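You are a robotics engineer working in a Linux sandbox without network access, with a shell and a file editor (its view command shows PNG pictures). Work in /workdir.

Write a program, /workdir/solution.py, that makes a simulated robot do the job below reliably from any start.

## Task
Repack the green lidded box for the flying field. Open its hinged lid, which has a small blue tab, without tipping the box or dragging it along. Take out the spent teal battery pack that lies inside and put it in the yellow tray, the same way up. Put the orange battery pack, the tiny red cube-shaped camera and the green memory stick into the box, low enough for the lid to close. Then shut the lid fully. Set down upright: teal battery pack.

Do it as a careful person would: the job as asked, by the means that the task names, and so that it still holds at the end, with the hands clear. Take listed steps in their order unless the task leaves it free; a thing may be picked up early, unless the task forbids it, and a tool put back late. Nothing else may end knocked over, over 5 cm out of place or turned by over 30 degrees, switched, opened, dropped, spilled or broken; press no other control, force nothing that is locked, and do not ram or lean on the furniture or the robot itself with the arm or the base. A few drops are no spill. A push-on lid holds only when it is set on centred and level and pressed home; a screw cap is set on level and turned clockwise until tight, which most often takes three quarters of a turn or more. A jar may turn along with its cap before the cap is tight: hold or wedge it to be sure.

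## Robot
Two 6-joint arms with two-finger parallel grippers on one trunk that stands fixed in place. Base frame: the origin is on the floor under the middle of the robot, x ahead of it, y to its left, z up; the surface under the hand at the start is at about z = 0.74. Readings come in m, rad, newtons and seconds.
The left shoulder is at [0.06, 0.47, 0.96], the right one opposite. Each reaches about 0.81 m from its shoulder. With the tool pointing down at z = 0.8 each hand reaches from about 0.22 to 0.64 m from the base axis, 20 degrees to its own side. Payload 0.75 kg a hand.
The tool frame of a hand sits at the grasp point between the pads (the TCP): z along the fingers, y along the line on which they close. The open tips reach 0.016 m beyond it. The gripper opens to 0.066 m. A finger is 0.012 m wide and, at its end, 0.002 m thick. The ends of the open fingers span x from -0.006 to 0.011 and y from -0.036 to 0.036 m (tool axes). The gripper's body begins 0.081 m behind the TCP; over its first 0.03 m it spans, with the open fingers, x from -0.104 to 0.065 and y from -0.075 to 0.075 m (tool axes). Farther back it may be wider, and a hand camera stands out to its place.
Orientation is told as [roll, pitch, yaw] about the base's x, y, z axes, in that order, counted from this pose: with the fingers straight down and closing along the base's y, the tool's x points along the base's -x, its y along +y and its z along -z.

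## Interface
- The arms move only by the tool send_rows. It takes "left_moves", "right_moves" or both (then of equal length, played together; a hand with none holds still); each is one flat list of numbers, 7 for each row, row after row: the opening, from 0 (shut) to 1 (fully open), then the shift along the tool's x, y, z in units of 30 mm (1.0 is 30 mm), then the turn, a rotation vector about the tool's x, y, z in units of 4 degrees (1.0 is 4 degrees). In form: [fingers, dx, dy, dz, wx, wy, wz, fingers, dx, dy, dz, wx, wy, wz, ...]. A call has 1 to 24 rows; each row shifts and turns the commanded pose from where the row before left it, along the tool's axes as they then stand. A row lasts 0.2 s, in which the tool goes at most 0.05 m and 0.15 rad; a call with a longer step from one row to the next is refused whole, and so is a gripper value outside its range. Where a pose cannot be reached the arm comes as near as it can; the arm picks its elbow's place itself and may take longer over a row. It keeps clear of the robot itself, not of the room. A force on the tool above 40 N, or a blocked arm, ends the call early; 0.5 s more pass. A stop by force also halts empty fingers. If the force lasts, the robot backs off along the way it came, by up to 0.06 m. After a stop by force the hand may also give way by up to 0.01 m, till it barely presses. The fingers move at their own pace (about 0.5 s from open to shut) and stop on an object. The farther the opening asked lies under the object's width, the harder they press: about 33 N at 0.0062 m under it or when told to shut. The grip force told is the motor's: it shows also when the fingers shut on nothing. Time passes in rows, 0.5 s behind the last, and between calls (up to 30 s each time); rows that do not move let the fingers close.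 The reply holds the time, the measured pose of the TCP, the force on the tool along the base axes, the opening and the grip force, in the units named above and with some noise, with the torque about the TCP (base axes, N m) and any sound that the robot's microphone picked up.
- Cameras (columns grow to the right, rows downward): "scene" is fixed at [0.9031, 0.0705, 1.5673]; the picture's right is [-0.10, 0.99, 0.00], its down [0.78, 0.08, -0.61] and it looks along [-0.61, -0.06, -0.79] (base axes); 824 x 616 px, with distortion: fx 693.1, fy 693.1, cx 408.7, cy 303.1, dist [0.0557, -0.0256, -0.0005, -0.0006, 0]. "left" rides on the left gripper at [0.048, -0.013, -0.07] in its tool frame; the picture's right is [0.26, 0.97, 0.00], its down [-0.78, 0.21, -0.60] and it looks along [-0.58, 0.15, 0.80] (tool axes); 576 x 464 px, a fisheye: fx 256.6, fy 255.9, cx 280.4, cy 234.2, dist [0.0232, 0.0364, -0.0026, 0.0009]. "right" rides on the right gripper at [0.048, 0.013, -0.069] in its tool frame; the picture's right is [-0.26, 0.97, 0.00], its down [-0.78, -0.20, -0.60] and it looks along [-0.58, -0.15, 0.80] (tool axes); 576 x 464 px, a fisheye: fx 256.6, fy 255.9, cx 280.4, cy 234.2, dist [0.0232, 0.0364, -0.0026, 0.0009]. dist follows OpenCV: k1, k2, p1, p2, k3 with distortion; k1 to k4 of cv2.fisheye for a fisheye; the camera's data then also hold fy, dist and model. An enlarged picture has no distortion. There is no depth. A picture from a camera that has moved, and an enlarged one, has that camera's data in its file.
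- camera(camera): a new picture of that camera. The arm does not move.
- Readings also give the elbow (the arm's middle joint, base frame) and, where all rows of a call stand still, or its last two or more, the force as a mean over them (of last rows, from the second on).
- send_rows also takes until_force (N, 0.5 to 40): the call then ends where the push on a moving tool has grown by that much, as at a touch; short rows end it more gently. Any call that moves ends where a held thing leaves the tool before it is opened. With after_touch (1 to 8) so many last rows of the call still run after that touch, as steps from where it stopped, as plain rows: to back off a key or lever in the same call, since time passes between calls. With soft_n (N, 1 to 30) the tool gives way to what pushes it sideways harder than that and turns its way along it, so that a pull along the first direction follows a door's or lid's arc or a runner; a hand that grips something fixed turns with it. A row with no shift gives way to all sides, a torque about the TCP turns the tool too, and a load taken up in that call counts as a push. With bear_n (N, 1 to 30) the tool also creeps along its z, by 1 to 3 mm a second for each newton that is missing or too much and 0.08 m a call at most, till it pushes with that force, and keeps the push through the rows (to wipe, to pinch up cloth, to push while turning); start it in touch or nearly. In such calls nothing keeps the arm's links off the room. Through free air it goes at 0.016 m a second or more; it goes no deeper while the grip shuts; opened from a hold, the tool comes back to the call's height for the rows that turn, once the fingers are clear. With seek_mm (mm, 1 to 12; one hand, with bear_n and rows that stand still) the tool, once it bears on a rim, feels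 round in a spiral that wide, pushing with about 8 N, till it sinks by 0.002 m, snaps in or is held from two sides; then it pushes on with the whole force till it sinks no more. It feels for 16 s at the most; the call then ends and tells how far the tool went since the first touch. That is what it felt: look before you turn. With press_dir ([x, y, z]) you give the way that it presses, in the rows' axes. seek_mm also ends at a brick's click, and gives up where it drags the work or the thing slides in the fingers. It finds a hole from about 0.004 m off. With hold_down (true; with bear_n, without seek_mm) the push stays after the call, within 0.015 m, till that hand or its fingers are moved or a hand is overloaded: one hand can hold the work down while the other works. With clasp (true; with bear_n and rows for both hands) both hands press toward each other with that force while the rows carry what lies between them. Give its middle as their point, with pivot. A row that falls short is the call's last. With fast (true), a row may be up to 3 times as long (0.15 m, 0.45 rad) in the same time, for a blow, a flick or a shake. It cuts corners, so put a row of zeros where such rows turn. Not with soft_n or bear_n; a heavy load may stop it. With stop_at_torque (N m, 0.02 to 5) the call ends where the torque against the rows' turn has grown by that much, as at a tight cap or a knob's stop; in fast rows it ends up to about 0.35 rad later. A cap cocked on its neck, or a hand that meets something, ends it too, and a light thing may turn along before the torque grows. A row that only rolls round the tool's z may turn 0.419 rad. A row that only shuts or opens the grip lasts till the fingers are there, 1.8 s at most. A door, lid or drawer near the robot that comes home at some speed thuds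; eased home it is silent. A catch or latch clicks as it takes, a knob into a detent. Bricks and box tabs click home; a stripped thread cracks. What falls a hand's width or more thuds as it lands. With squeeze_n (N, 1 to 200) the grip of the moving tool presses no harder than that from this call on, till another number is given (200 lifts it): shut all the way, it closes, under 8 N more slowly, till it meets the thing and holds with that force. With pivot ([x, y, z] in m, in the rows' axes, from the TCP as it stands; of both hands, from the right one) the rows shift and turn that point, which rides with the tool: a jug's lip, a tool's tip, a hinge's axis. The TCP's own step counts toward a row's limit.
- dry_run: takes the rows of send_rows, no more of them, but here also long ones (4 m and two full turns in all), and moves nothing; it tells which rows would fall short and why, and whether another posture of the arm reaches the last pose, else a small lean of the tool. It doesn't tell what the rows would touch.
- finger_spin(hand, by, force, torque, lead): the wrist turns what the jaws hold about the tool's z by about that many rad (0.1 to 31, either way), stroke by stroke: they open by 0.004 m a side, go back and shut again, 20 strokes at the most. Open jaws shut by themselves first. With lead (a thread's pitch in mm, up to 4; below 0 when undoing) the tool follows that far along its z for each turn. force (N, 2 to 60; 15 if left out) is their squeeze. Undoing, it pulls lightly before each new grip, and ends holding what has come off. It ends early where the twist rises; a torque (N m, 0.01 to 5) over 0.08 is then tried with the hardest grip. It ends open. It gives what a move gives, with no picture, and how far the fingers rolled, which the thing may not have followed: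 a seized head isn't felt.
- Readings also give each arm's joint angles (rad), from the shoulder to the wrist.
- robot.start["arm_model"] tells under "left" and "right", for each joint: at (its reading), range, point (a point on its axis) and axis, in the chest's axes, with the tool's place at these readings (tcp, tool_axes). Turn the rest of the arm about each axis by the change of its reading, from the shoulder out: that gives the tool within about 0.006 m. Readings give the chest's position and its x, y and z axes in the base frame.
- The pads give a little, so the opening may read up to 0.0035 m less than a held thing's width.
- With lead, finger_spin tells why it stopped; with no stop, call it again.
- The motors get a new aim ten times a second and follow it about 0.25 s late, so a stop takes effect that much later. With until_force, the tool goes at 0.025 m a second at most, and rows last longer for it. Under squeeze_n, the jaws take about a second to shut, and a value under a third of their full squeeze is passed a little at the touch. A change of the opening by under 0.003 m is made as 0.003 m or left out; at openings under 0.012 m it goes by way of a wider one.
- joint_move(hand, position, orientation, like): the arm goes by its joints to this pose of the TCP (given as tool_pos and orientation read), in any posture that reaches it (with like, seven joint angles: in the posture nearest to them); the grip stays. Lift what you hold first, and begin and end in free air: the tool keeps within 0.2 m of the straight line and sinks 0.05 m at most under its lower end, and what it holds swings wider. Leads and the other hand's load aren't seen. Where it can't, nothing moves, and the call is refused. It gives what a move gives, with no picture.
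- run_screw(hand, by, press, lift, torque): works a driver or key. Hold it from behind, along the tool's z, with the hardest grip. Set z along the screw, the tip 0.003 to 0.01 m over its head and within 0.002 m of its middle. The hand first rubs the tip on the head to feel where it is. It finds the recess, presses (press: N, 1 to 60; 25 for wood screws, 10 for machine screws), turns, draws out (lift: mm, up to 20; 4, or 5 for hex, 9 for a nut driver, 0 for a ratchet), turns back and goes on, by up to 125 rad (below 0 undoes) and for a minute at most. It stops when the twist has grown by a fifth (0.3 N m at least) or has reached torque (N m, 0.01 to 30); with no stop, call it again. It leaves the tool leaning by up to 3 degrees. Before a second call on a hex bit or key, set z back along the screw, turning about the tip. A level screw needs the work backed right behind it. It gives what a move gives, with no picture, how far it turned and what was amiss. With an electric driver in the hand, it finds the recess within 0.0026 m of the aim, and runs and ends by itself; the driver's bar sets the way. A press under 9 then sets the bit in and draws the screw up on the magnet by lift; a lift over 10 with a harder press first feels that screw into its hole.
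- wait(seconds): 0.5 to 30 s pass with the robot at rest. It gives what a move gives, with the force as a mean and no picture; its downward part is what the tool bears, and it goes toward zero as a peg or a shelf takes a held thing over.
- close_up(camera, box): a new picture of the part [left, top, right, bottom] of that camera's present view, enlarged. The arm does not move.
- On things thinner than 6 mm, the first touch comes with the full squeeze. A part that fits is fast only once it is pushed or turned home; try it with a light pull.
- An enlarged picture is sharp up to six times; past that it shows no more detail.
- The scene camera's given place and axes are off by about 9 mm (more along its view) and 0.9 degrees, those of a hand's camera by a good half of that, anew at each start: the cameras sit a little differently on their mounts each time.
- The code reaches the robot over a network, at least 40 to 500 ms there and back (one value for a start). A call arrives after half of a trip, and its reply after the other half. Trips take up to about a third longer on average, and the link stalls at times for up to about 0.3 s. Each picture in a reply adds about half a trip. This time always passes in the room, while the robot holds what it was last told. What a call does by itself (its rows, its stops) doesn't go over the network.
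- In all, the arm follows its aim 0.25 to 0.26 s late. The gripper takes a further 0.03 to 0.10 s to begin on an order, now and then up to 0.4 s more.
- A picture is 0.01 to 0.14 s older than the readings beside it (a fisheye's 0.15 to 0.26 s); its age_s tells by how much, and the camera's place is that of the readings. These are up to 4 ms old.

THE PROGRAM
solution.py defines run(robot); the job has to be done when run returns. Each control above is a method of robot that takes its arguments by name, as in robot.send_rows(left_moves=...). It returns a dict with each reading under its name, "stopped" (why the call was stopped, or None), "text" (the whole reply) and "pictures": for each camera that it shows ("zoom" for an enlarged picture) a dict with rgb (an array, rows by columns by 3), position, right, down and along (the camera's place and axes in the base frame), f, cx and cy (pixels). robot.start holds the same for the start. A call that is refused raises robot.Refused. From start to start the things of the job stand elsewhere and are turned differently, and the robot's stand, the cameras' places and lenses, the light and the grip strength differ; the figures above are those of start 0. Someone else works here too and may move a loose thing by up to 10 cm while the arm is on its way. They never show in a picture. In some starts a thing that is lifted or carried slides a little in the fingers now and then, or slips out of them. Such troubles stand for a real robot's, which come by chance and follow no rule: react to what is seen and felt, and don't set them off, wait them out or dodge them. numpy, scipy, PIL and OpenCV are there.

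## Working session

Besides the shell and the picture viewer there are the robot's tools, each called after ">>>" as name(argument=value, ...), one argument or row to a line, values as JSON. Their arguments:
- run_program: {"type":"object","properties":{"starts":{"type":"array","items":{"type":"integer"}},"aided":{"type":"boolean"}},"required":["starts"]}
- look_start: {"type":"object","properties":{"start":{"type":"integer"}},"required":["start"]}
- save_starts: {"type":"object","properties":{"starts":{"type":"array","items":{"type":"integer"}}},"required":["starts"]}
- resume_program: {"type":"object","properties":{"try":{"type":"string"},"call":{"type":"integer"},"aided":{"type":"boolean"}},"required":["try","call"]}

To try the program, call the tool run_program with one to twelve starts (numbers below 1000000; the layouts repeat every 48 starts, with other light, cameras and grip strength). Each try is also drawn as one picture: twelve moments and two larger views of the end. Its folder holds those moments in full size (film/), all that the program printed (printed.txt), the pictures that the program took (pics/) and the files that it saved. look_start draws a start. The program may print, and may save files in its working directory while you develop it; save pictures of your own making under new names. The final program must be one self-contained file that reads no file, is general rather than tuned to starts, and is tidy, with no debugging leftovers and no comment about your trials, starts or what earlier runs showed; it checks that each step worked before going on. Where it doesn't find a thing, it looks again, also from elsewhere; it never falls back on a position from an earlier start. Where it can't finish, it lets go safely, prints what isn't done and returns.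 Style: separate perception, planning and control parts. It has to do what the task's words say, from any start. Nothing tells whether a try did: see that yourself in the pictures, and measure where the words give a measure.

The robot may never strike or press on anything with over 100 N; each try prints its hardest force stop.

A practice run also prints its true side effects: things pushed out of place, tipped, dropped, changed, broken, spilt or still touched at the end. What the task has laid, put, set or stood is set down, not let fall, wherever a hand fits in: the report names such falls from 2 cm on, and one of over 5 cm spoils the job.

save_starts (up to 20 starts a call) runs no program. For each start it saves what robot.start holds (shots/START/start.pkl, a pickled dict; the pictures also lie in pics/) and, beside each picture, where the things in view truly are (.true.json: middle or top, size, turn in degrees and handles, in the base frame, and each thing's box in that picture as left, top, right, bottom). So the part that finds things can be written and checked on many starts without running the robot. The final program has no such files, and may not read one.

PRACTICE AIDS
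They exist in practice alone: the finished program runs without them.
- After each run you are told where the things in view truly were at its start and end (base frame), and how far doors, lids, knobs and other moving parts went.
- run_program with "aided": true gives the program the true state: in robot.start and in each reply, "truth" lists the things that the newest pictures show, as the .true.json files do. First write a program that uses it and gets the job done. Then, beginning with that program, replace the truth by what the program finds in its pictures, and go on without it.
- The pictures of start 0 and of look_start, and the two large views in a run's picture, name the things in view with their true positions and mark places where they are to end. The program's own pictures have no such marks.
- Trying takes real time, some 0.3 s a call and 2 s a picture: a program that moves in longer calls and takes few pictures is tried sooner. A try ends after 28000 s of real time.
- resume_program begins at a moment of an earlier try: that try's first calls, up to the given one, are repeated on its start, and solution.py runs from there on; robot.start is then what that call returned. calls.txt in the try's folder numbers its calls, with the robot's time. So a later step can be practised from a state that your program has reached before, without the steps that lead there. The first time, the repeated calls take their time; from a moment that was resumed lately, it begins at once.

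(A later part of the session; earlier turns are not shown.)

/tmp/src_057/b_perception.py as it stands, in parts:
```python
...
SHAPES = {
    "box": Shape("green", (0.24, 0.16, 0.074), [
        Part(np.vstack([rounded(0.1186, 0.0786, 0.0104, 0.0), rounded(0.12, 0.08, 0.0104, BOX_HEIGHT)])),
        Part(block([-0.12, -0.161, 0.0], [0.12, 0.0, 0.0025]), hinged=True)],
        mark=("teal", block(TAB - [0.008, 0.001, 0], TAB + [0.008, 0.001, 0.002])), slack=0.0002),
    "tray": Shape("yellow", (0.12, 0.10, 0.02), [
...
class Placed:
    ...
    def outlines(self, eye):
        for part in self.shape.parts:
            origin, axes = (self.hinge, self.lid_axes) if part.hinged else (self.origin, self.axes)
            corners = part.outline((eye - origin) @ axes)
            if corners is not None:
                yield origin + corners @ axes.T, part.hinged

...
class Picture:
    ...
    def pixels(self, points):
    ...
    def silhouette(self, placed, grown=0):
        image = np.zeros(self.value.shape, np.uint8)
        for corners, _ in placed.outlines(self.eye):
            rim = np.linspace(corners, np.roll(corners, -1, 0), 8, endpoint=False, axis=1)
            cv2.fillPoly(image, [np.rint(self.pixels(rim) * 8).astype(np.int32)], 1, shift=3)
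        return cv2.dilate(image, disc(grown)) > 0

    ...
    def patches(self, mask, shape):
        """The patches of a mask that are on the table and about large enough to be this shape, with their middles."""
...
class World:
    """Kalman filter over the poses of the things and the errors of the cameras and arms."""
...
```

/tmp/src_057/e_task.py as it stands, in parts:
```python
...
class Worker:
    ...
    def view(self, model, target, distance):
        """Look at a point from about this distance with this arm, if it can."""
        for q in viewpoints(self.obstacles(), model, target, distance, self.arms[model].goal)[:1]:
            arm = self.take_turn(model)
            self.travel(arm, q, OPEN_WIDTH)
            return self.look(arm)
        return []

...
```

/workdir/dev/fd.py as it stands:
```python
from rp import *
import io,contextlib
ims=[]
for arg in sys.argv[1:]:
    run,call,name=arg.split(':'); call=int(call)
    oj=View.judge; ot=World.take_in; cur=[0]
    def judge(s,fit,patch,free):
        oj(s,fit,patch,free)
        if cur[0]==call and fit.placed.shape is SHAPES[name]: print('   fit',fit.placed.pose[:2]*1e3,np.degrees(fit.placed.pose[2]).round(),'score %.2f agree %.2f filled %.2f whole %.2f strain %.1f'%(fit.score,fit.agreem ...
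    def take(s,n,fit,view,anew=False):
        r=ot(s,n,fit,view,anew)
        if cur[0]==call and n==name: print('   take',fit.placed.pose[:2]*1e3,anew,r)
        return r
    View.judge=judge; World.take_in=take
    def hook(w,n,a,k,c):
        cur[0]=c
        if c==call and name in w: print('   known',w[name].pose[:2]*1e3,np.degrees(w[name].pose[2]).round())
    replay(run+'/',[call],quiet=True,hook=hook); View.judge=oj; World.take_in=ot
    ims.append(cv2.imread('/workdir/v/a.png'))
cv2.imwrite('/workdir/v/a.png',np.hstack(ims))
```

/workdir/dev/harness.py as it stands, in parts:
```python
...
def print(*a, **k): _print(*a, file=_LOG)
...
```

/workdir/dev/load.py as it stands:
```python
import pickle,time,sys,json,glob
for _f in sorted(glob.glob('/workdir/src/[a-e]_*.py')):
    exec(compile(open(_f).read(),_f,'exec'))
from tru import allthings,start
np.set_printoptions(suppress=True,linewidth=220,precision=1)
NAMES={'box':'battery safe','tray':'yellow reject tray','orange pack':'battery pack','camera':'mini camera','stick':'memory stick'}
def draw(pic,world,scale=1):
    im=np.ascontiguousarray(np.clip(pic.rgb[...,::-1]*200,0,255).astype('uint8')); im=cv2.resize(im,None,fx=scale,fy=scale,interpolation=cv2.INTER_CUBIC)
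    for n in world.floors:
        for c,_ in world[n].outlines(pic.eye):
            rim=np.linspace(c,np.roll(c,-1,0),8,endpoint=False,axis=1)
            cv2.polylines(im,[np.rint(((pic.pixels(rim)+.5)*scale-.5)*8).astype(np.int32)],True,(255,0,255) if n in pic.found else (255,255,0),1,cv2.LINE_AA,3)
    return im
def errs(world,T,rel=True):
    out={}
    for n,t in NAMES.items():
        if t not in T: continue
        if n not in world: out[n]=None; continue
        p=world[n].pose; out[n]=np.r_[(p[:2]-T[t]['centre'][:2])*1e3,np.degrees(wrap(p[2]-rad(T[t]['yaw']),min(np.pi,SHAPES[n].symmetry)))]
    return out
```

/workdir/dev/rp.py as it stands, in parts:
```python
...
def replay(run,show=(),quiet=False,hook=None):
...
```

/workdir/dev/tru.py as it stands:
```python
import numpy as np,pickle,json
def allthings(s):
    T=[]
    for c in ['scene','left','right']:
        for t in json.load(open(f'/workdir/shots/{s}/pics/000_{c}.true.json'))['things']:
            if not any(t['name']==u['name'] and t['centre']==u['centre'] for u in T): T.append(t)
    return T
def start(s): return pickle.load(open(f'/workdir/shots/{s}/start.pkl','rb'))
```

```bash
cd /workdir && cp /tmp/final_057.py solution.py; R=$(ls runs | tail -1); echo $R; grep "SETBACK\|pick\|sti(" runs/$R/log.txt | sed 's/| box.*//' | cut -c1-130 | tail -22; grep -n "def " src/b_perception.py | sed -n 28,80p
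```

```text
060_start147
[112] see scene  box(7,5,0)lid58.4/57.5 tra(8,3,0) ora(8,4,1) tea(8,4,0) sti(11,0,0)
[122] pick teal pack right [180. -10.   0.   0.   0.   0.] 0.1 0.2 False 
[172] pick orange pack right [180. -20.   6.   0.  -0.   1.] 3.5 6.8 False 
[212] pick camera left [ 0 10 24  0  0  0] 4.5 10.2 False 
[243] pick stick left [  0.  10.   0. -12.   0.   0.] 1.7 10.8 False 
[248] SETBACK the stick is not where it was  
[254] see left  box(6,3,1)lid106.9/106.1 sti(8,1,1)
[254] pick stick left [180. -10.   0. -12.  -0.   0.] 1.3 10.7 False 
[258] SETBACK the stick is not where it was  
[264] see left  box(7,3,1)lid107.0/106.1 sti(8,-0,0)
[264] pick stick left [  0.  40.   6. -12.   0.   0.] 3.0 12.1 False 
[269] see left  sti(9,1,1)
[276] see left  box(7,4,1)lid107.0/106.1 sti(9,1,1)
[276] SETBACK the stick does not lie as planned  
[276] pick stick left [  0.  10.   0. -12.   0.   0.] 2.8 12.4 False 
[279] SETBACK the stick is not where it was  
[285] see left  box(7,4,1)lid107.0/106.1 sti(8,-1,2)
[285] pick stick left [180. -40.  -6. -12.   0.   0.] 3.2 12.2 False 
[289] see left  box(7,4,1)lid107.0/106.1 sti(9,1,1)
[296] see left  box(6,4,1)lid107.0/106.1 sti(9,2,1)
[320] see left  box(7,4,1)lid107.0/106.2 tra(7,5,0) ora(6,4,0) sti(11,5,6) cam(6,4,1)
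[323] see scene  box(7,4,1)lid107.0/106.2 tra(7,3,0) ora(7,4,0) tea(3,2,1) sti(11,5,6) cam(6,4,1)
254:    def stick_heading(self, plug):
265:    def rim(self, mask, backdrop, convex=False, most=500):
285:def disc(radius):
289:def hull(mask):
297:    def __init__(self, placed, eye, rays, pixel, camera_spread, pose_spread, first_shift=np.zeros(3)):
321:    def __init__(self, models):
334:    def __contains__(self, name):
337:    def __getitem__(self, name):
340:    def forget(self, name, hand=None):
348:    def reset(self, slot, mean, spread):
352:    def expect(self, name, pose, floor, yaw_spread=0.1):
357:    def disturb(self, lid):
364:    def set_lid(self, angle, spread):
368:    def floor_under(self, picture, pixel, height):
377:    def observe(self, data, model=None, q=None, width=None, held=None):
408:    def glimpse(self, name, picture):
435:    def judge_seam(self, picture):
451:    def below_seam(self, data, model, q, tip):
462:    def find_fingers(self, view, width):
487:    def find(self, name, view, free):
512:    def convinces(self, name, fit):
519:    def turn_by_mark(self, name, picture):
529:    def guesses(self, name, spot, floor, picture):
543:    def is_sharp(self, name):
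547:    def lid_spread(self, name="box"):
550:    def tab_angles(self, picture):
562:    def absorb(self, fit, slopes, spread):
569:    def take_in(self, name, fit, view, anew=False):
591:    def merge(self, new, old, shape):
610:    def __init__(self, world, picture, model, q):
616:    def place(self):
627:    def update(self, fitted=None):
644:    def judge(self, fit, patch, free):
661:def bulk(placed, margin=0.0):
677:    def __init__(self):
685:    def spans(cls, spot):
688:    def cells(self, points):
692:    def height_at(self, points):
695:    def edge_distance(self, points):
698:    def outline_table(self, bare):
705:    def add(self, picture, known):
```

```bash
cd /workdir/dev && export OMP_NUM_THREADS=1 && sed -n 487,518p ../src/b_perception.py && sed -n 644,659p ../src/b_perception.py && python fd.py 060_start147:248:stick 060_start147:258:stick 2>&1 | cut -c1-170
```

```text
    def find(self, name, view, free):
        """Look for a thing among the patches of its colour, and take in the best sighting."""
        shape, picture = SHAPES[name], view.picture
        sightings = []
        for patch, middle in picture.patches(picture.masks[shape.colour] & free, shape):
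            spot, floor, holder = self.floor_under(picture, middle, shape.size[2])
            if name in ("box", "tray"):
                floor, holder = TABLE_Z, []
            rim = picture.rim(patch, ["table"] + ["dark"] * shape.capped + holder, shape.convex)
            if len(rim) < 12 or shape.colour in holder:
                continue
            patch = hull(patch) if shape.convex else patch
            news = name not in self or not shape.convex or max(picture.conflicts(self[name], patch)) > 0.12
            for guess, pose_spread in self.guesses(name, spot, floor, picture):
                fit = Fit(guess, picture.eye, picture.rays(rim), 1 / picture.focal[0], view.spread, pose_spread)
                fit.news = news
                view.judge(fit, patch, free | bool(holder))
                if fit.score > 0 and (fit.marked or pose_spread[3] < LID_KNOWN):
                    sightings.append(fit)
                    if fit.score > 0.85:
                        break
        sightings.sort(key=lambda fit: -fit.score - 0.15 * (fit.marked and name == "box"))
        return (any(self.take_in(name, fit, view) for fit in sightings[:4] if fit.score > sightings[0].score - 0.35) or
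                any(self.take_in(name, fit, view, anew=True) for fit in sightings if self.convinces(name, fit)))

    def convinces(self, name, fit):
        """Whether a sighting can stand by itself. To overrule what is known, it has to show most of the thing,
        and nearly all of it if the known pose explains the picture too."""
        if name in self and (fit.whole < 0.7 or np.linalg.norm(fit.placed.origin - self[name].origin) > 0.16):
            return False
        return fit.score > 0.7 and fit.filled > (0.55 if fit.news else 0.85)

    def judge(self, fit, patch, free):
        """Tell of a fit how well it explains a patch of colour (score, 0 to 1), how much of it the patch fills,
        how much of it lies in the free part of the picture, and whether the thing's mark shows where it should."""
        picture, placed = copy.copy(self.picture), fit.placed
        picture.eye, picture.axes = picture.eye + fit.camera[:3], turn(fit.camera[3:]) @ picture.axes
        inside, (spilt, bare) = picture.silhouette(placed) & picture.usable, picture.conflicts(placed, patch)
        fit.filled = (inside & (cv2.dilate(patch.astype(np.uint8), disc(1)) > 0)).sum() / max(inside.sum(), 1)
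        fit.score = fit.agreement * (1 - spilt) * (1 - 0.5 * bare) * min(1.0, 0.6 + 0.6 * fit.filled)
        if fit.agreement < 0.6 or spilt > 0.25 or fit.filled < 0.25 or bare > 0.3 or fit.strain > 30:
            fit.score = 0.0
        corners = np.vstack([corners for corners, _ in placed.outlines(picture.eye)])
        fit.whole = picture.sample(free, picture.pixels(corners)).mean()
        if placed.shape.mark:
            colour, points = placed.shape.mark
            fit.marked = picture.shows(colour, placed.lid_point(points)) > 0.3

   known [367.3 107.9] 122.0
060_start147/ 248 left 
   known [365.  109.7] -57.0
060_start147/ 258 left 
```

View /workdir/v/a.png

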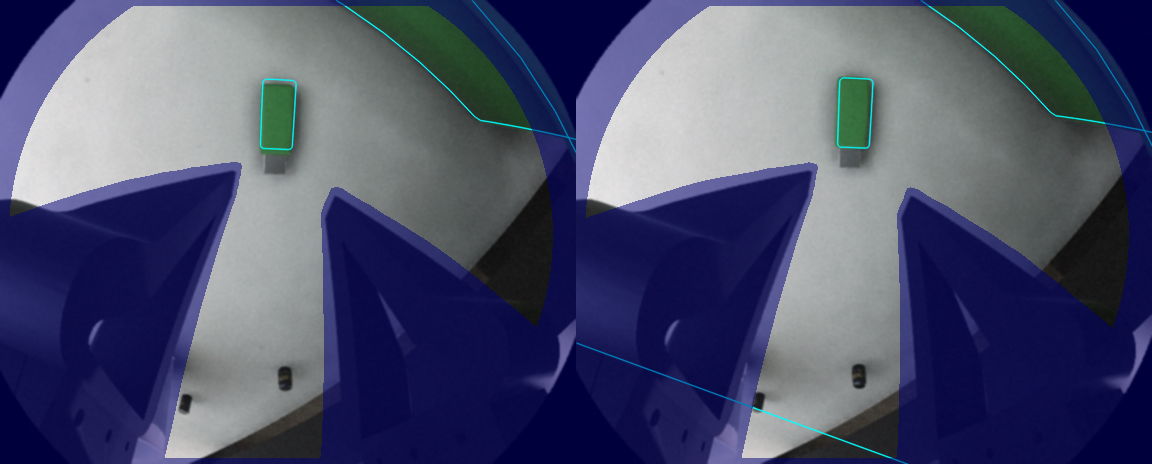

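```bash
cd /workdir/dev && export OMP_NUM_THREADS=1 && sed -n 368,407p ../src/b_perception.py && grep -n -A16 "def silhouette" ../src/b_perception.py && grep -n -A13 "def pixels" ../src/b_perception.py && grep -n -A12 "def outlines" ../src/b_perception.py && grep -n -A14 "def cover\b\|def fill\|def patches" ../src/b_perception.py
```

```text
    def floor_under(self, picture, pixel, height):
        """Where a thing of this height that shows at this pixel stands, and what it stands in."""
        spot = picture.on_level(pixel, TABLE_Z + 0.8 * height)[0]
        if "box" in self and self["box"].pose[3] > 0.5 and self["box"].covers(spot):
            return spot, TABLE_Z + BOX_FLOOR, ["green"]
        if "tray" in self and self["tray"].covers(spot):
            return spot, TABLE_Z + TRAY_FLOOR, ["yellow"]
        return spot, TABLE_Z, []

    def observe(self, data, model=None, q=None, width=None, held=None):
        """Learn from a picture of the scene camera, or of the camera on this arm. Returns the Picture;
        its `found` names the things that it showed. `held` is the grasp of a thing in a hand."""
        picture = Picture(data)
        view = View(self, picture, model, q)
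        if model:
            load = [Part(held.corners)] if held and held.model is model else []
            if not load:
                self.find_fingers(view, width)
            hand = in_hand(finger_parts(width, whole=True) + load)
            picture.usable &= ~picture.in_frame(*model.pose(q)).silhouette(hand, 4)
        taken = np.zeros(picture.value.shape, bool)
        picture.found = []
        for name in SHAPES:
            if held and held.name == name:
                continue
            if self.find(name, view, ~taken):
                picture.found.append(name)
                self.turn_by_mark(name, picture)
            elif name in NEW_THINGS and name in self.handled and self.glimpse(name, picture):
                picture.found.append(name)
            if name == "box" and name in picture.found:
                self.judge_seam(picture)
            if name == "box" and name in self:
                tab = Shape("teal", (0, 0, 0), [Part(block(TAB - HINGE - 0.018, TAB - HINGE + 0.018), hinged=True)])
                taken = picture.masks["green"] & picture.silhouette(self[name], 3)
                taken |= picture.masks["teal"] & picture.silhouette(Placed(tab, self[name].pose))
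        if not held:
            self.clutter.add(picture, [self[name] for name in self.floors])
        return picture

210:    def silhouette(self, placed, grown=0):
211-        image = np.zeros(self.value.shape, np.uint8)
212-        for corners, _ in placed.outlines(self.eye):
213-            rim = np.linspace(corners, np.roll(corners, -1, 0), 8, endpoint=False, axis=1)
214-            cv2.fillPoly(image, [np.rint(self.pixels(rim) * 8).astype(np.int32)], 1, shift=3)
215-        return cv2.dilate(image, disc(grown)) > 0
216-
217-    def conflicts(self, placed, patch):
218-        """The share of a patch that lies outside a thing's outline, and of the outline in which bare table shows."""
219-        core = cv2.erode((self.silhouette(placed) & self.usable).astype(np.uint8), disc(2)) > 0
220-        spilt = (patch & ~self.silhouette(placed, 2)).sum() / patch.sum()
221-        return spilt, (core & self.masks["table"] & ~patch).sum() / max(core.sum(), 1)
222-
223-    def patches(self, mask, shape):
224-        """The patches of a mask that are on the table and about large enough to be this shape, with their middles."""
225-        gap = 2 + int(shape.capped * 0.005 * self.focal[0] / max(self.eye[2] - TABLE_Z, 0.1))
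226-        closed = cv2.morphologyEx((mask & self.usable).astype(np.uint8), cv2.MORPH_CLOSE, disc(gap))
181:    def pixels(self, points):
182-        local = (np.reshape(points, (-1, 3)) - self.eye) @ self.axes
183-        angle = np.arctan2(np.hypot(local[:, 0], local[:, 1]), local[:, 2])
184-        if self.fisheye:
185-            return unit(local[:, :2]) * self.fisheye_radius(np.minimum(angle, 1.8))[:, None] * self.focal + self.centre
186-        radius = np.tan(np.minimum(angle, 0.9))
187-        radius *= np.polyval([*self.dist[[4, 1, 0]], 1.0], radius ** 2)
188-        return unit(local[:, :2]) * radius[:, None] * self.focal + self.centre
189-
190-    def on_level(self, pixels, z):
191-        rays = self.rays(pixels)
192-        return self.eye + rays * ((z - self.eye[2]) / np.minimum(rays[:, 2:], -1e-3))
193-
194-    def sample(self, image, pixels):
101:    def outlines(self, eye):
102-        for part in self.shape.parts:
103-            origin, axes = (self.hinge, self.lid_axes) if part.hinged else (self.origin, self.axes)
104-            corners = part.outline((eye - origin) @ axes)
105-            if corners is not None:
106-                yield origin + corners @ axes.T, part.hinged
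107-
108-    def outline_points(self, eye, spacing):
109-        return np.vstack([np.linspace(a, b, int(np.linalg.norm(b - a) / spacing) + 1, endpoint=False)
110-                          for corners, _ in self.outlines(eye) for a, b in zip(corners, np.roll(corners, -1, 0))])
111-
112-    def misses(self, eye, rays):
113-        """For each ray: its angle outside the outline, how far off the outline is there, and the angle's
223:    def patches(self, mask, shape):
224-        """The patches of a mask that are on the table and about large enough to be this shape, with their middles."""
225-        gap = 2 + int(shape.capped * 0.005 * self.focal[0] / max(self.eye[2] - TABLE_Z, 0.1))
226-        closed = cv2.morphologyEx((mask & self.usable).astype(np.uint8), cv2.MORPH_CLOSE, disc(gap))
227-        _, labels, stats, middles = cv2.connectedComponentsWithStats(closed)
228-        chosen = []
229-        for label in 1 + np.argsort(-stats[1:, cv2.CC_STAT_AREA])[:6]:
230-            spot = self.on_level(middles[label], TABLE_Z + shape.size[2])[0]
231-            area = stats[label, cv2.CC_STAT_AREA] * (np.linalg.norm(spot - self.eye) / self.focal[0]) ** 2
232-            grazing = shape.convex and unit(self.eye - spot)[2] < 0.35
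233-            if 0.04 < area / shape.size[:2].prod() < 5 and Clutter.spans(spot) and not grazing:
234-                chosen.append(label)
235-        if chosen and not shape.convex:
236-            return [(np.isin(labels, chosen), np.average(middles[chosen], 0, stats[chosen, cv2.CC_STAT_AREA]))]
237-        return [(labels == label, middles[label]) for label in chosen]
```

```bash
cd /workdir && cmp solution.py /tmp/final_057.py && echo same && diff -r src /tmp/src_057 && echo src_same; wc -l solution.py; grep -n "def silhouette" -A28 src/b_perception.py; grep -n "def pixels" -A32 src/b_perception.py; grep -n "silhouette" src/*.py
```

```text
same
src_same
2318 solution.py
210:    def silhouette(self, placed, grown=0):
211-        image = np.zeros(self.value.shape, np.uint8)
212-        for corners, _ in placed.outlines(self.eye):
213-            rim = np.linspace(corners, np.roll(corners, -1, 0), 8, endpoint=False, axis=1)
214-            cv2.fillPoly(image, [np.rint(self.pixels(rim) * 8).astype(np.int32)], 1, shift=3)
215-        return cv2.dilate(image, disc(grown)) > 0
216-
217-    def conflicts(self, placed, patch):
218-        """The share of a patch that lies outside a thing's outline, and of the outline in which bare table shows."""
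219-        core = cv2.erode((self.silhouette(placed) & self.usable).astype(np.uint8), disc(2)) > 0
220-        spilt = (patch & ~self.silhouette(placed, 2)).sum() / patch.sum()
221-        return spilt, (core & self.masks["table"] & ~patch).sum() / max(core.sum(), 1)
222-
223-    def patches(self, mask, shape):
224-        """The patches of a mask that are on the table and about large enough to be this shape, with their middles."""
225-        gap = 2 + int(shape.capped * 0.005 * self.focal[0] / max(self.eye[2] - TABLE_Z, 0.1))
226-        closed = cv2.morphologyEx((mask & self.usable).astype(np.uint8), cv2.MORPH_CLOSE, disc(gap))
227-        _, labels, stats, middles = cv2.connectedComponentsWithStats(closed)
228-        chosen = []
229-        for label in 1 + np.argsort(-stats[1:, cv2.CC_STAT_AREA])[:6]:
230-            spot = self.on_level(middles[label], TABLE_Z + shape.size[2])[0]
231-            area = stats[label, cv2.CC_STAT_AREA] * (np.linalg.norm(spot - self.eye) / self.focal[0]) ** 2
232-            grazing = shape.convex and unit(self.eye - spot)[2] < 0.35
233-            if 0.04 < area / shape.size[:2].prod() < 5 and Clutter.spans(spot) and not grazing:
234-                chosen.append(label)
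235-        if chosen and not shape.convex:
236-            return [(np.isin(labels, chosen), np.average(middles[chosen], 0, stats[chosen, cv2.CC_STAT_AREA]))]
237-        return [(labels == label, middles[label]) for label in chosen]
238-
181:    def pixels(self, points):
182-        local = (np.reshape(points, (-1, 3)) - self.eye) @ self.axes
183-        angle = np.arctan2(np.hypot(local[:, 0], local[:, 1]), local[:, 2])
184-        if self.fisheye:
185-            return unit(local[:, :2]) * self.fisheye_radius(np.minimum(angle, 1.8))[:, None] * self.focal + self.centre
186-        radius = np.tan(np.minimum(angle, 0.9))
187-        radius *= np.polyval([*self.dist[[4, 1, 0]], 1.0], radius ** 2)
188-        return unit(local[:, :2]) * radius[:, None] * self.focal + self.centre
189-
190-    def on_level(self, pixels, z):
191-        rays = self.rays(pixels)
192-        return self.eye + rays * ((z - self.eye[2]) / np.minimum(rays[:, 2:], -1e-3))
193-
194-    def sample(self, image, pixels):
195-        """The image's values at these pixels; zero outside the picture."""
196-        column, row = np.moveaxis(np.clip(np.rint(pixels).astype(int), 0, np.array(image.shape[::-1]) - 1), -1, 0)
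197-        return image[row, column] * self.usable[row, column]
198-
199-    def gaps(self, rim, points):
200-        """How many pixels each of an array of points lies from the nearest pixel of a rim."""
201-        blank = np.ones(self.value.shape, np.uint8)
202-        blank[tuple(np.rint(rim).astype(int).T[::-1])] = 0
203-        distance = cv2.distanceTransform(blank, cv2.DIST_L2, 3)
204-        return self.sample(distance, self.pixels(points)).reshape(points.shape[:-1])
205-
206-    def shows(self, mask, points):
207-        """The share of these points that fall on the mask."""
208-        return self.sample(self.masks[mask], self.pixels(points)).mean()
209-
210-    def silhouette(self, placed, grown=0):
211-        image = np.zeros(self.value.shape, np.uint8)
212-        for corners, _ in placed.outlines(self.eye):
213-            rim = np.linspace(corners, np.roll(corners, -1, 0), 8, endpoint=False, axis=1)
src/b_perception.py:210:    def silhouette(self, placed, grown=0):
src/b_perception.py:219:        core = cv2.erode((self.silhouette(placed) & self.usable).astype(np.uint8), disc(2)) > 0
src/b_perception.py:220:        spilt = (patch & ~self.silhouette(placed, 2)).sum() / patch.sum()
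src/b_perception.py:387:            picture.usable &= ~picture.in_frame(*model.pose(q)).silhouette(hand, 4)
src/b_perception.py:402:                taken = picture.masks["green"] & picture.silhouette(self[name], 3)
src/b_perception.py:403:                taken |= picture.masks["teal"] & picture.silhouette(Placed(tab, self[name].pose))
src/b_perception.py:418:            others = [picture.silhouette(bulk(self[other]), 1) for other in self.floors if other not in ("box", name)]
src/b_perception.py:649:        inside, (spilt, bare) = picture.silhouette(placed) & picture.usable, picture.conflicts(placed, patch)
src/b_perception.py:711:            blind |= picture.silhouette(bulk(placed, 0.004), 5)
```

```bash
cd /workdir && cat dev/fd.py; cat mk.sh; ls; grep -n "def observe" -A90 src/b_perception.py
```

```text
from rp import *
import io,contextlib
ims=[]
for arg in sys.argv[1:]:
    run,call,name=arg.split(':'); call=int(call)
    oj=View.judge; ot=World.take_in; cur=[0]
    def judge(s,fit,patch,free):
        oj(s,fit,patch,free)
        if cur[0]==call and fit.placed.shape is SHAPES[name]: print('   fit',fit.placed.pose[:2]*1e3,np.degrees(fit.placed.pose[2]).round(),'score %.2f agree %.2f filled %.2f whole %.2f strain %.1f'%(fit.score,fit.agreement,fit.filled,fit.whole,fit.strain),'sd',np.sqrt(np.diag(fit.spread)[6:9])*1e3)
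    def take(s,n,fit,view,anew=False):
        r=ot(s,n,fit,view,anew)
        if cur[0]==call and n==name: print('   take',fit.placed.pose[:2]*1e3,anew,r)
        return r
    View.judge=judge; World.take_in=take
    def hook(w,n,a,k,c):
        cur[0]=c
        if c==call and name in w: print('   known',w[name].pose[:2]*1e3,np.degrees(w[name].pose[2]).round())
    replay(run+'/',[call],quiet=True,hook=hook); View.judge=oj; World.take_in=ot
    ims.append(cv2.imread('/workdir/v/a.png'))
cv2.imwrite('/workdir/v/a.png',np.hstack(ims))
#!/bin/bash
# mk.sh dev [override.py] | final
cd /workdir
if [ "$1" = final ]; then cat src/[a-e]_*.py | grep -v '^ *trace(' > solution.py; else cat src/[a-e]_*.py $2 dev/harness.py > solution.py; fi
python -m py_compile solution.py && wc -l solution.py
__pycache__
dev
mk.sh
mont.py
pics
runs
shots
solution.py
src
start0
summ.py
v
377:    def observe(self, data, model=None, q=None, width=None, held=None):
378-        """Learn from a picture of the scene camera, or of the camera on this arm. Returns the Picture;
379-        its `found` names the things that it showed. `held` is the grasp of a thing in a hand."""
380-        picture = Picture(data)
381-        view = View(self, picture, model, q)
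382-        if model:
383-            load = [Part(held.corners)] if held and held.model is model else []
384-            if not load:
385-                self.find_fingers(view, width)
386-            hand = in_hand(finger_parts(width, whole=True) + load)
387-            picture.usable &= ~picture.in_frame(*model.pose(q)).silhouette(hand, 4)
388-        taken = np.zeros(picture.value.shape, bool)
389-        picture.found = []
390-        for name in SHAPES:
391-            if held and held.name == name:
392-                continue
393-            if self.find(name, view, ~taken):
394-                picture.found.append(name)
395-                self.turn_by_mark(name, picture)
396-            elif name in NEW_THINGS and name in self.handled and self.glimpse(name, picture):
397-                picture.found.append(name)
398-            if name == "box" and name in picture.found:
399-                self.judge_seam(picture)
400-            if name == "box" and name in self:
401-                tab = Shape("teal", (0, 0, 0), [Part(block(TAB - HINGE - 0.018, TAB - HINGE + 0.018), hinged=True)])
402-                taken = picture.masks["green"] & picture.silhouette(self[name], 3)
403-                taken |= picture.masks["teal"] & picture.silhouette(Placed(tab, self[name].pose))
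404-        if not held:
405-            self.clutter.add(picture, [self[name] for name in self.floors])
406-        return picture
407-
408-    def glimpse(self, name, picture):
409-        """Whether a thing that cannot be made out whole shows in the open box. On the green floor the stick
410-        shows by its plug."""
411-        box, floor, shape = self["box"], TABLE_Z + BOX_FLOOR, SHAPES[name]
412-        if box.pose[3] < rad(80) or self.floors.get(name, floor) < floor:
413-            return False
414-        if self.floors.get(name, floor) > floor:
415-            top = np.column_stack(grid(np.linspace(-0.014, 0.014, 8), [-0.006, 0, 0.006], [shape.size[2]]))
416-            return picture.shows(shape.colour, self[name].point(top)) > 0.4
417-        if name == "stick":
418-            others = [picture.silhouette(bulk(self[other]), 1) for other in self.floors if other not in ("box", name)]
419-            specks, area = picture.grey_specks(picture.usable & ~np.any(others, 0)), PLUG_AREA
420-        else:
421-            specks, area = picture.masks[shape.colour] & picture.usable, shape.size[1] ** 2
422-        _, _, stats, middles = cv2.connectedComponentsWithStats(specks.astype(np.uint8))
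423-        for label in 1 + np.argsort(-stats[1:, cv2.CC_STAT_AREA])[:12]:
424-            spot, mouth = (picture.on_level(middles[label], floor + z)[0] for z in (0.7 * shape.size[2], BOX_HEIGHT))
425-            size = stats[label, cv2.CC_STAT_AREA] * (np.linalg.norm(spot - picture.eye) / picture.focal[0]) ** 2
426-            if box.covers(spot) and box.covers(mouth) and 0.3 < size / area < (3 if name == "stick" else 6):
427-                yaw, contrast = picture.stick_heading(spot) if name == "stick" and picture.fisheye else (0.0, 0.0)
428-                if contrast > 0.08:
429-                    self.expect(name, [*(spot - PLUG_OFFSET * rot_z(yaw) @ X)[:2], yaw, 0.0], floor, yaw_spread=0.05)
430-                elif name not in self or np.linalg.norm(self[name].origin - spot) > 0.06:
431-                    self.expect(name, [*spot[:2], box.pose[2], 0.0], floor)
432-                return True
433-        return False
434-
435-    def judge_seam(self, picture):
436-        """From close in front, a lid that is off its catch shows a dark gap, and a shut one does not."""
437-        box = self["box"]
438-        eye = box.local(picture.eye)
439-        if box.pose[3] > LID_DOWN or eye[1] > -0.14 or np.linalg.norm(eye) > 0.35:
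440-            return
441-        x, z = np.meshgrid(np.r_[-0.1:-0.03:0.002, 0.03:0.1:0.002], np.arange(0.05, 0.09, 0.0005))
442-        wall = box.point(np.stack([x, np.full_like(x, -BOX_HALF[1]), z], -1))
443-        values = picture.sample(picture.value, picture.pixels(wall)).reshape(x.shape)
444-        values = values[:, np.all(values > 0, 0)]
445-        if values.shape[1] > 20:
446-            gap = 0.0005 * np.median((values < 0.7 * np.median(values[:16], 0)).sum(0))
447-            self.latched = bool(gap < 0.004)
448-            self.set_lid(0.0 if self.latched else LID_RESTING, 0.002)
449-            picture.found.append("seam")
450-
451-    def below_seam(self, data, model, q, tip):
452-        """How far below the seam this point of the tool touches the front wall, by the lid's lighter top."""
453-        picture = View(self, Picture(data), model, q).picture
454-        position, tool = model.pose(q)
455-        x, z = np.meshgrid(np.arange(-0.006, 0.0061, 0.001), np.arange(-0.004, 0.03, 0.00025))
456-        wall = position + tool @ tip + np.stack([x, 0 * x, z], -1) @ self["box"].axes.T
457-        pixels = picture.pixels(wall).reshape(*x.shape, 2).astype(np.float32)
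458-        profile = np.median(cv2.remap(picture.value, pixels[..., 0], pixels[..., 1], cv2.INTER_LINEAR), 1)
459-        dark = profile <= (profile.min() + np.median(profile[-24:])) / 2
460-        return z[dark, 0].max() - LID_EDGE
461-
462-    def find_fingers(self, view, width):
463-        """The fingertips in the picture show how the camera sits on the hand."""
464-        picture, slot = view.picture.in_frame(*view.model.pose(view.q)), self.slots[view.model]
465-        rim = picture.rim(picture.value < 0.42, ["table", "green", "yellow"], most=20000)
466-        fingers = in_hand(finger_parts(width))
467-        mount = np.eye(len(self.mean))[slot][ArmModel.CAMERA]
```

```bash
cd /workdir/dev && export OMP_NUM_THREADS=1 && cat rp.py | head -70; grep -n "def outlines" -B2 -A28 ../src/b_perception.py; grep -n "    def find(self" -A60 ../src/b_perception.py
```

```text
# replay perception: rp.py RUN [calls to draw...]   (env Q=1: only large errors)
from load import *
import os,types
NM={'box':'battery safe','tray':'yellow reject tray','orange pack':'orange','teal pack':'teal','camera':'mini camera','stick':'memory stick'}
def replay(run,show=(),quiet=False,hook=None):
    st,ev=pickle.load(open(glob.glob(f'/workdir/runs/{run}'+('' if run.endswith('/') else '*/')+'events.pkl')[0],'rb'))
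    M={k:ArmModel(st,k) for k in('left','right')}; w=World(list(M.values())); ims=[]
    def c(x):
        if isinstance(x,str) and x in M: return M[x]
        if isinstance(x,dict) and 'held' in x: return types.SimpleNamespace(name=x['held'],model=M[x['side']],corners=x['corners'],origin=x['origin'],axes=x['axes'])
        return x
    for name,a,k,T,call in ev:
        a=[c(x) for x in a]; k={n:c(x) for n,x in k.items()}
        if hook: hook(w,name,a,k,call)
        if name=='disturb' and k: a,k=[k['lid']],{}
        if name=='seam_height': name='below_seam'
        out=getattr(w,name)(*a,**k)
        if name!='observe': continue
        s=''; bad=False
        b=w['box'].pose[:2]-T['battery safe']['centre'][:2] if 'box' in w and 'battery safe' in T else np.zeros(2)
        for n in out.found:
            if n=='seam': s+=' seam'; continue
            p=w[n].pose; t=T.get(NM[n])
            if t is None: s+=' %s?'%n[:3]; continue
            cc=np.array(t['centre'][:2]); y=rad(t['yaw'])
            if n=='camera': y-=np.pi/2; cc=cc-0.0055*np.array([np.cos(y),np.sin(y)])
            e=(p[:2]-cc-(b if n!='box' else 0))*1e3; ey=np.degrees(wrap(p[2]-y,2*np.pi if n in('box','camera') else np.pi))
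            s+=' %s(%.0f,%.0f,%.0f)'%(n[:3],*e,ey); bad|=np.hypot(*e)>(15 if n=='box' else 10) or abs(ey)>5
            if n=='box':
                L=T.get('battery safe lid',{}).get('now',-1); s+='lid%.1f/%.1f'%(np.degrees(p[3]),L); bad|=abs(np.degrees(p[3])-L)>(1 if L<5 else 4)
        if bad and call>0 or not quiet or call in show: print(run,call,a[1].side if len(a)>1 and a[1] else 'scene',s)
        if call in show:
            im=draw(out,w); im[~out.usable]=im[~out.usable]//2+np.uint8([60,0,0]); ims.append(cv2.resize(im,(int(im.shape[1]*464/im.shape[0]),464),interpolation=cv2.INTER_AREA))
        if show and call>=max(show): break
    if ims:
        rows=[np.hstack(ims[i:i+3]) for i in range(0,len(ims),3)]; W=max(r.shape[1] for r in rows)
        cv2.imwrite('/workdir/v/a.png',np.vstack([np.pad(r,((0,0),(0,W-r.shape[1]),(0,0))) for r in rows]))
    return w
if __name__=='__main__':
    replay(sys.argv[1],[int(a) for a in sys.argv[2:]],quiet=bool(os.environ.get('Q')) or len(sys.argv)>2)
99-        return bool(np.all(abs(self.local(point)[:2]) < self.shape.size[:2] / 2))
100-
101:    def outlines(self, eye):
102-        for part in self.shape.parts:
103-            origin, axes = (self.hinge, self.lid_axes) if part.hinged else (self.origin, self.axes)
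104-            corners = part.outline((eye - origin) @ axes)
105-            if corners is not None:
106-                yield origin + corners @ axes.T, part.hinged
107-
108-    def outline_points(self, eye, spacing):
109-        return np.vstack([np.linspace(a, b, int(np.linalg.norm(b - a) / spacing) + 1, endpoint=False)
110-                          for corners, _ in self.outlines(eye) for a, b in zip(corners, np.roll(corners, -1, 0))])
111-
112-    def misses(self, eye, rays):
113-        """For each ray: its angle outside the outline, how far off the outline is there, and the angle's
114-        derivatives by a shift and a turn of the camera and by the pose."""
115-        miss, hinged = np.full(len(rays), 1.0), np.zeros(len(rays))
116-        normal, start, edge = np.tile(np.eye(3)[:, None], (1, len(rays), 1))
117-        for corners, on_lid in self.outlines(eye):
118-            starts, edges = corners - eye, np.roll(corners, -1, 0) - corners
119-            normals = unit(np.cross(edges, starts))
120-            angles = rays @ normals.T
121-            nearer = angles.max(1) < miss
122-            k = angles.argmax(1)[nearer]
123-            miss[nearer], hinged[nearer] = angles.max(1)[nearer], on_lid
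124-            normal[nearer], start[nearer], edge[nearer] = normals[k], starts[k], edges[k]
125-        across = np.cross(rays, edge)
126-        depth = (np.cross(start, edge) * across).sum(1) / ((across ** 2).sum(1) + 1e-15)
127-        depth = np.clip(depth, *np.sort([np.linalg.norm(p, axis=1) for p in (start, start + edge)], 0) * [[0.4], [1]])
128-        spot, pull = eye + rays * depth[:, None], normal / depth[:, None]
129-        by_yaw = np.cross(pull, spot - self.origin)[:, 2]
487:    def find(self, name, view, free):
488-        """Look for a thing among the patches of its colour, and take in the best sighting."""
489-        shape, picture = SHAPES[name], view.picture
490-        sightings = []
491-        for patch, middle in picture.patches(picture.masks[shape.colour] & free, shape):
492-            spot, floor, holder = self.floor_under(picture, middle, shape.size[2])
493-            if name in ("box", "tray"):
494-                floor, holder = TABLE_Z, []
495-            rim = picture.rim(patch, ["table"] + ["dark"] * shape.capped + holder, shape.convex)
496-            if len(rim) < 12 or shape.colour in holder:
497-                continue
498-            patch = hull(patch) if shape.convex else patch
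499-            news = name not in self or not shape.convex or max(picture.conflicts(self[name], patch)) > 0.12
500-            for guess, pose_spread in self.guesses(name, spot, floor, picture):
501-                fit = Fit(guess, picture.eye, picture.rays(rim), 1 / picture.focal[0], view.spread, pose_spread)
502-                fit.news = news
503-                view.judge(fit, patch, free | bool(holder))
504-                if fit.score > 0 and (fit.marked or pose_spread[3] < LID_KNOWN):
505-                    sightings.append(fit)
506-                    if fit.score > 0.85:
507-                        break
508-        sightings.sort(key=lambda fit: -fit.score - 0.15 * (fit.marked and name == "box"))
509-        return (any(self.take_in(name, fit, view) for fit in sightings[:4] if fit.score > sightings[0].score - 0.35) or
510-                any(self.take_in(name, fit, view, anew=True) for fit in sightings if self.convinces(name, fit)))
511-
512-    def convinces(self, name, fit):
513-        """Whether a sighting can stand by itself. To overrule what is known, it has to show most of the thing,
514-        and nearly all of it if the known pose explains the picture too."""
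515-        if name in self and (fit.whole < 0.7 or np.linalg.norm(fit.placed.origin - self[name].origin) > 0.16):
516-            return False
517-        return fit.score > 0.7 and fit.filled > (0.55 if fit.news else 0.85)
518-
519-    def turn_by_mark(self, name, picture):
520-        """Of the poses that give the same outline, take the one in which the thing's mark lies right."""
521-        shape, placed = SHAPES[name], self[name]
522-        if shape.mark and placed.pose[3] < 0.2:
523-            colour, points = shape.mark
524-            turns = np.arange(0, 2 * np.pi, shape.symmetry)
525-            shares = [picture.shows(colour, placed.point(points @ rot_z(angle).T)) for angle in turns]
526-            if max(shares) > sorted(shares)[-2] + 0.3:
527-                self.mean[self.slots[name]][2] += turns[np.argmax(shares)]
528-
529-    def guesses(self, name, spot, floor, picture):
530-        """Poses to start a fit from: the last known one, then turned ones at the spot where the colour shows."""
531-        shape, yaw, lids = SHAPES[name], 0.0, [(0.0, 1e-3)]
532-        if name in self:
533-            x, y, yaw, lid = self[name].pose
534-            lids = [(lid, self.lid_spread(name))]
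535-            if name == "box":
536-                lids += [(angle, 0.06) for angle in self.tab_angles(picture) if abs(angle - lid) > 0.1]
537-            if np.hypot(x - spot[0], y - spot[1]) < 0.06 + shape.size[0] / 2:
538-                for angle, spread in lids:
539-                    yield Placed(shape, [x, y, yaw, angle], floor), [0.03, 0.03, 0.3, spread]
540-        for turned in np.arange(0, shape.symmetry, np.pi / 4):
541-            yield Placed(shape, [*spot[:2], yaw + turned, lids[0][0]], floor), [0.03, 0.03, 0.5, lids[0][1]]
542-
543-    def is_sharp(self, name):
544-        """Whether a thing has been seen well enough to tell how it is turned."""
545-        return np.diag(self.spread)[self.slots[name]][2] < 0.08 ** 2
546-
547-    def lid_spread(self, name="box"):
```

```bash
cd /workdir/dev && export OMP_NUM_THREADS=1 && cat > tk.py <<'E'
from rp import *
run,call=sys.argv[1],int(sys.argv[2]); cur=[0]; of=World.find; out=[]
def find(s,name,view,free):
    if cur[0]==call and name=='stick':
        p=view.picture; base=cv2.cvtColor(p.rgb,cv2.COLOR_RGB2BGR) if hasattr(p,'rgb') else cv2.cvtColor((p.value*255).astype(np.uint8),cv2.COLOR_GRAY2BGR)
        a=base.copy(); a[~free]=a[~free]//2+np.uint8([0,0,120])
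        b=base.copy(); m=p.masks['green']&p.usable; b[m]=b[m]//2+np.uint8([120,0,0]); sil=p.silhouette(s['box']); b[sil]=b[sil]//2+np.uint8([0,0,100])
        px=p.pixels(s['stick'].origin)[0]; cv2.circle(a,tuple(int(v) for v in px),40,(0,255,255),1)
        out.append(np.hstack([a,b]))
        for c,h in s['box'].outlines(p.eye):
            l=(c-p.eye)@p.axes; print(h,np.degrees(np.arctan2(np.hypot(l[:,0],l[:,1]),l[:,2])).round())
        print('patches',[(m.sum(),c) for m,c in p.patches(p.masks['green']&free,SHAPES['stick'])],'stick px',px)
    return of(s,name,view,free)
World.find=find
def hook(w,n,a,k,c): cur[0]=c
replay(run+'/',[call],quiet=True,hook=hook)
cv2.imwrite('/workdir/v/b.png',np.vstack(out))
E
python tk.py 060_start147 248 | tail -20
```

```text
False [ 68.  86.  87.  87. 100. 100. 100. 100.  88.  88.  87.  87.  66.  65.  64.  50.  49.  67.]
True [ 85. 138. 110.  63.]
patches [] stick px [277.1 114.2]
060_start147/ 248 left [ WARN:0@8.137] global loadsave.cpp:1063 imwrite_ Unsupported depth image for selected encoder is fallbacked to CV_8U.
```

View /workdir/v/b.png

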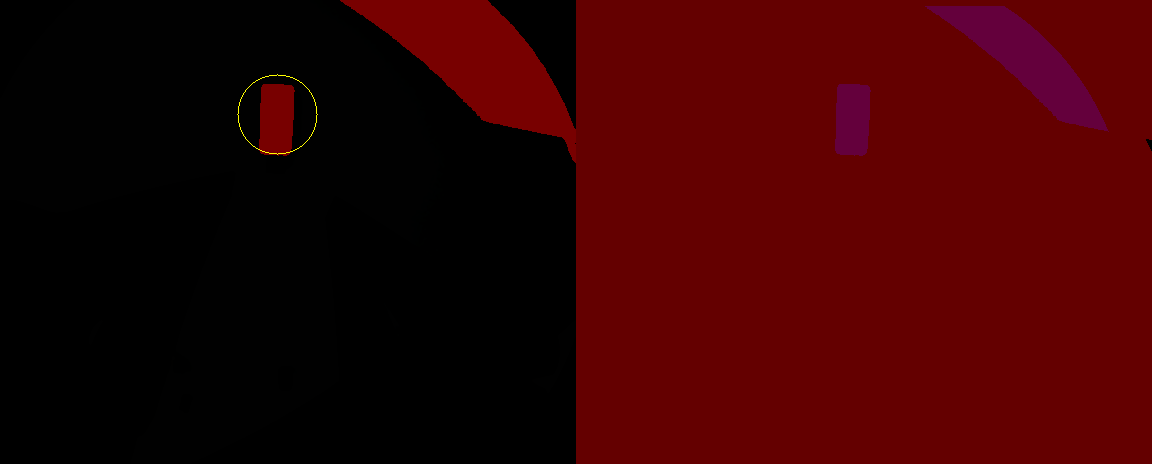

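```bash
cd /workdir/dev && export OMP_NUM_THREADS=1 && cat load.py | head -30; ls -d ../runs/*/ | while read d; do [ -f $d/events.pkl ] && echo $d; done | tail -40 | tr '\n' ' '; nproc
```

```text
import pickle,time,sys,json,glob
for _f in sorted(glob.glob('/workdir/src/[a-e]_*.py')):
    exec(compile(open(_f).read(),_f,'exec'))
from tru import allthings,start
np.set_printoptions(suppress=True,linewidth=220,precision=1)
NAMES={'box':'battery safe','tray':'yellow reject tray','orange pack':'battery pack','camera':'mini camera','stick':'memory stick'}
def draw(pic,world,scale=1):
    im=np.ascontiguousarray(np.clip(pic.rgb[...,::-1]*200,0,255).astype('uint8')); im=cv2.resize(im,None,fx=scale,fy=scale,interpolation=cv2.INTER_CUBIC)
    for n in world.floors:
        for c,_ in world[n].outlines(pic.eye):
            rim=np.linspace(c,np.roll(c,-1,0),8,endpoint=False,axis=1)
            cv2.polylines(im,[np.rint(((pic.pixels(rim)+.5)*scale-.5)*8).astype(np.int32)],True,(255,0,255) if n in pic.found else (255,255,0),1,cv2.LINE_AA,3)
    return im
def errs(world,T,rel=True):
    out={}
    for n,t in NAMES.items():
        if t not in T: continue
        if n not in world: out[n]=None; continue
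        p=world[n].pose; out[n]=np.r_[(p[:2]-T[t]['centre'][:2])*1e3,np.degrees(wrap(p[2]-rad(T[t]['yaw']),min(np.pi,SHAPES[n].symmetry)))]
    return out
../runs/045_start57/ ../runs/045_start63/ ../runs/045_start67/ ../runs/045_start70/ ../runs/045_start71/ ../runs/045_start74/ ../runs/045_start75/ ../runs/045_start91/ ../runs/045_start93/ ../runs/047_start108/ ../runs/047_start112/ ../runs/047_start113/ ../runs/047_start114/ ../runs/047_start115/ ../runs/047_start116/ ../runs/047_start117/ ../runs/047_start118/ ../runs/047_start119/ ../runs/047_start120/ ../runs/047_start121/ ../runs/047_start122/ ../runs/048_start123/ ../runs/048_start124/ ../runs/048_start125/ ../runs/048_start126/ ../runs/048_start127/ ../runs/048_start128/ ../runs/048_start129/ ../runs/048_start130/ ../runs/048_start131/ ../runs/048_start132/ ../runs/048_start133/ ../runs/048_start134/ ../runs/050_start138/ ../runs/050_start144/ ../runs/056_start136/ ../runs/056_start138/ ../runs/056_start143/ ../runs/056_start144/ ../runs/060_start147/ 1
```

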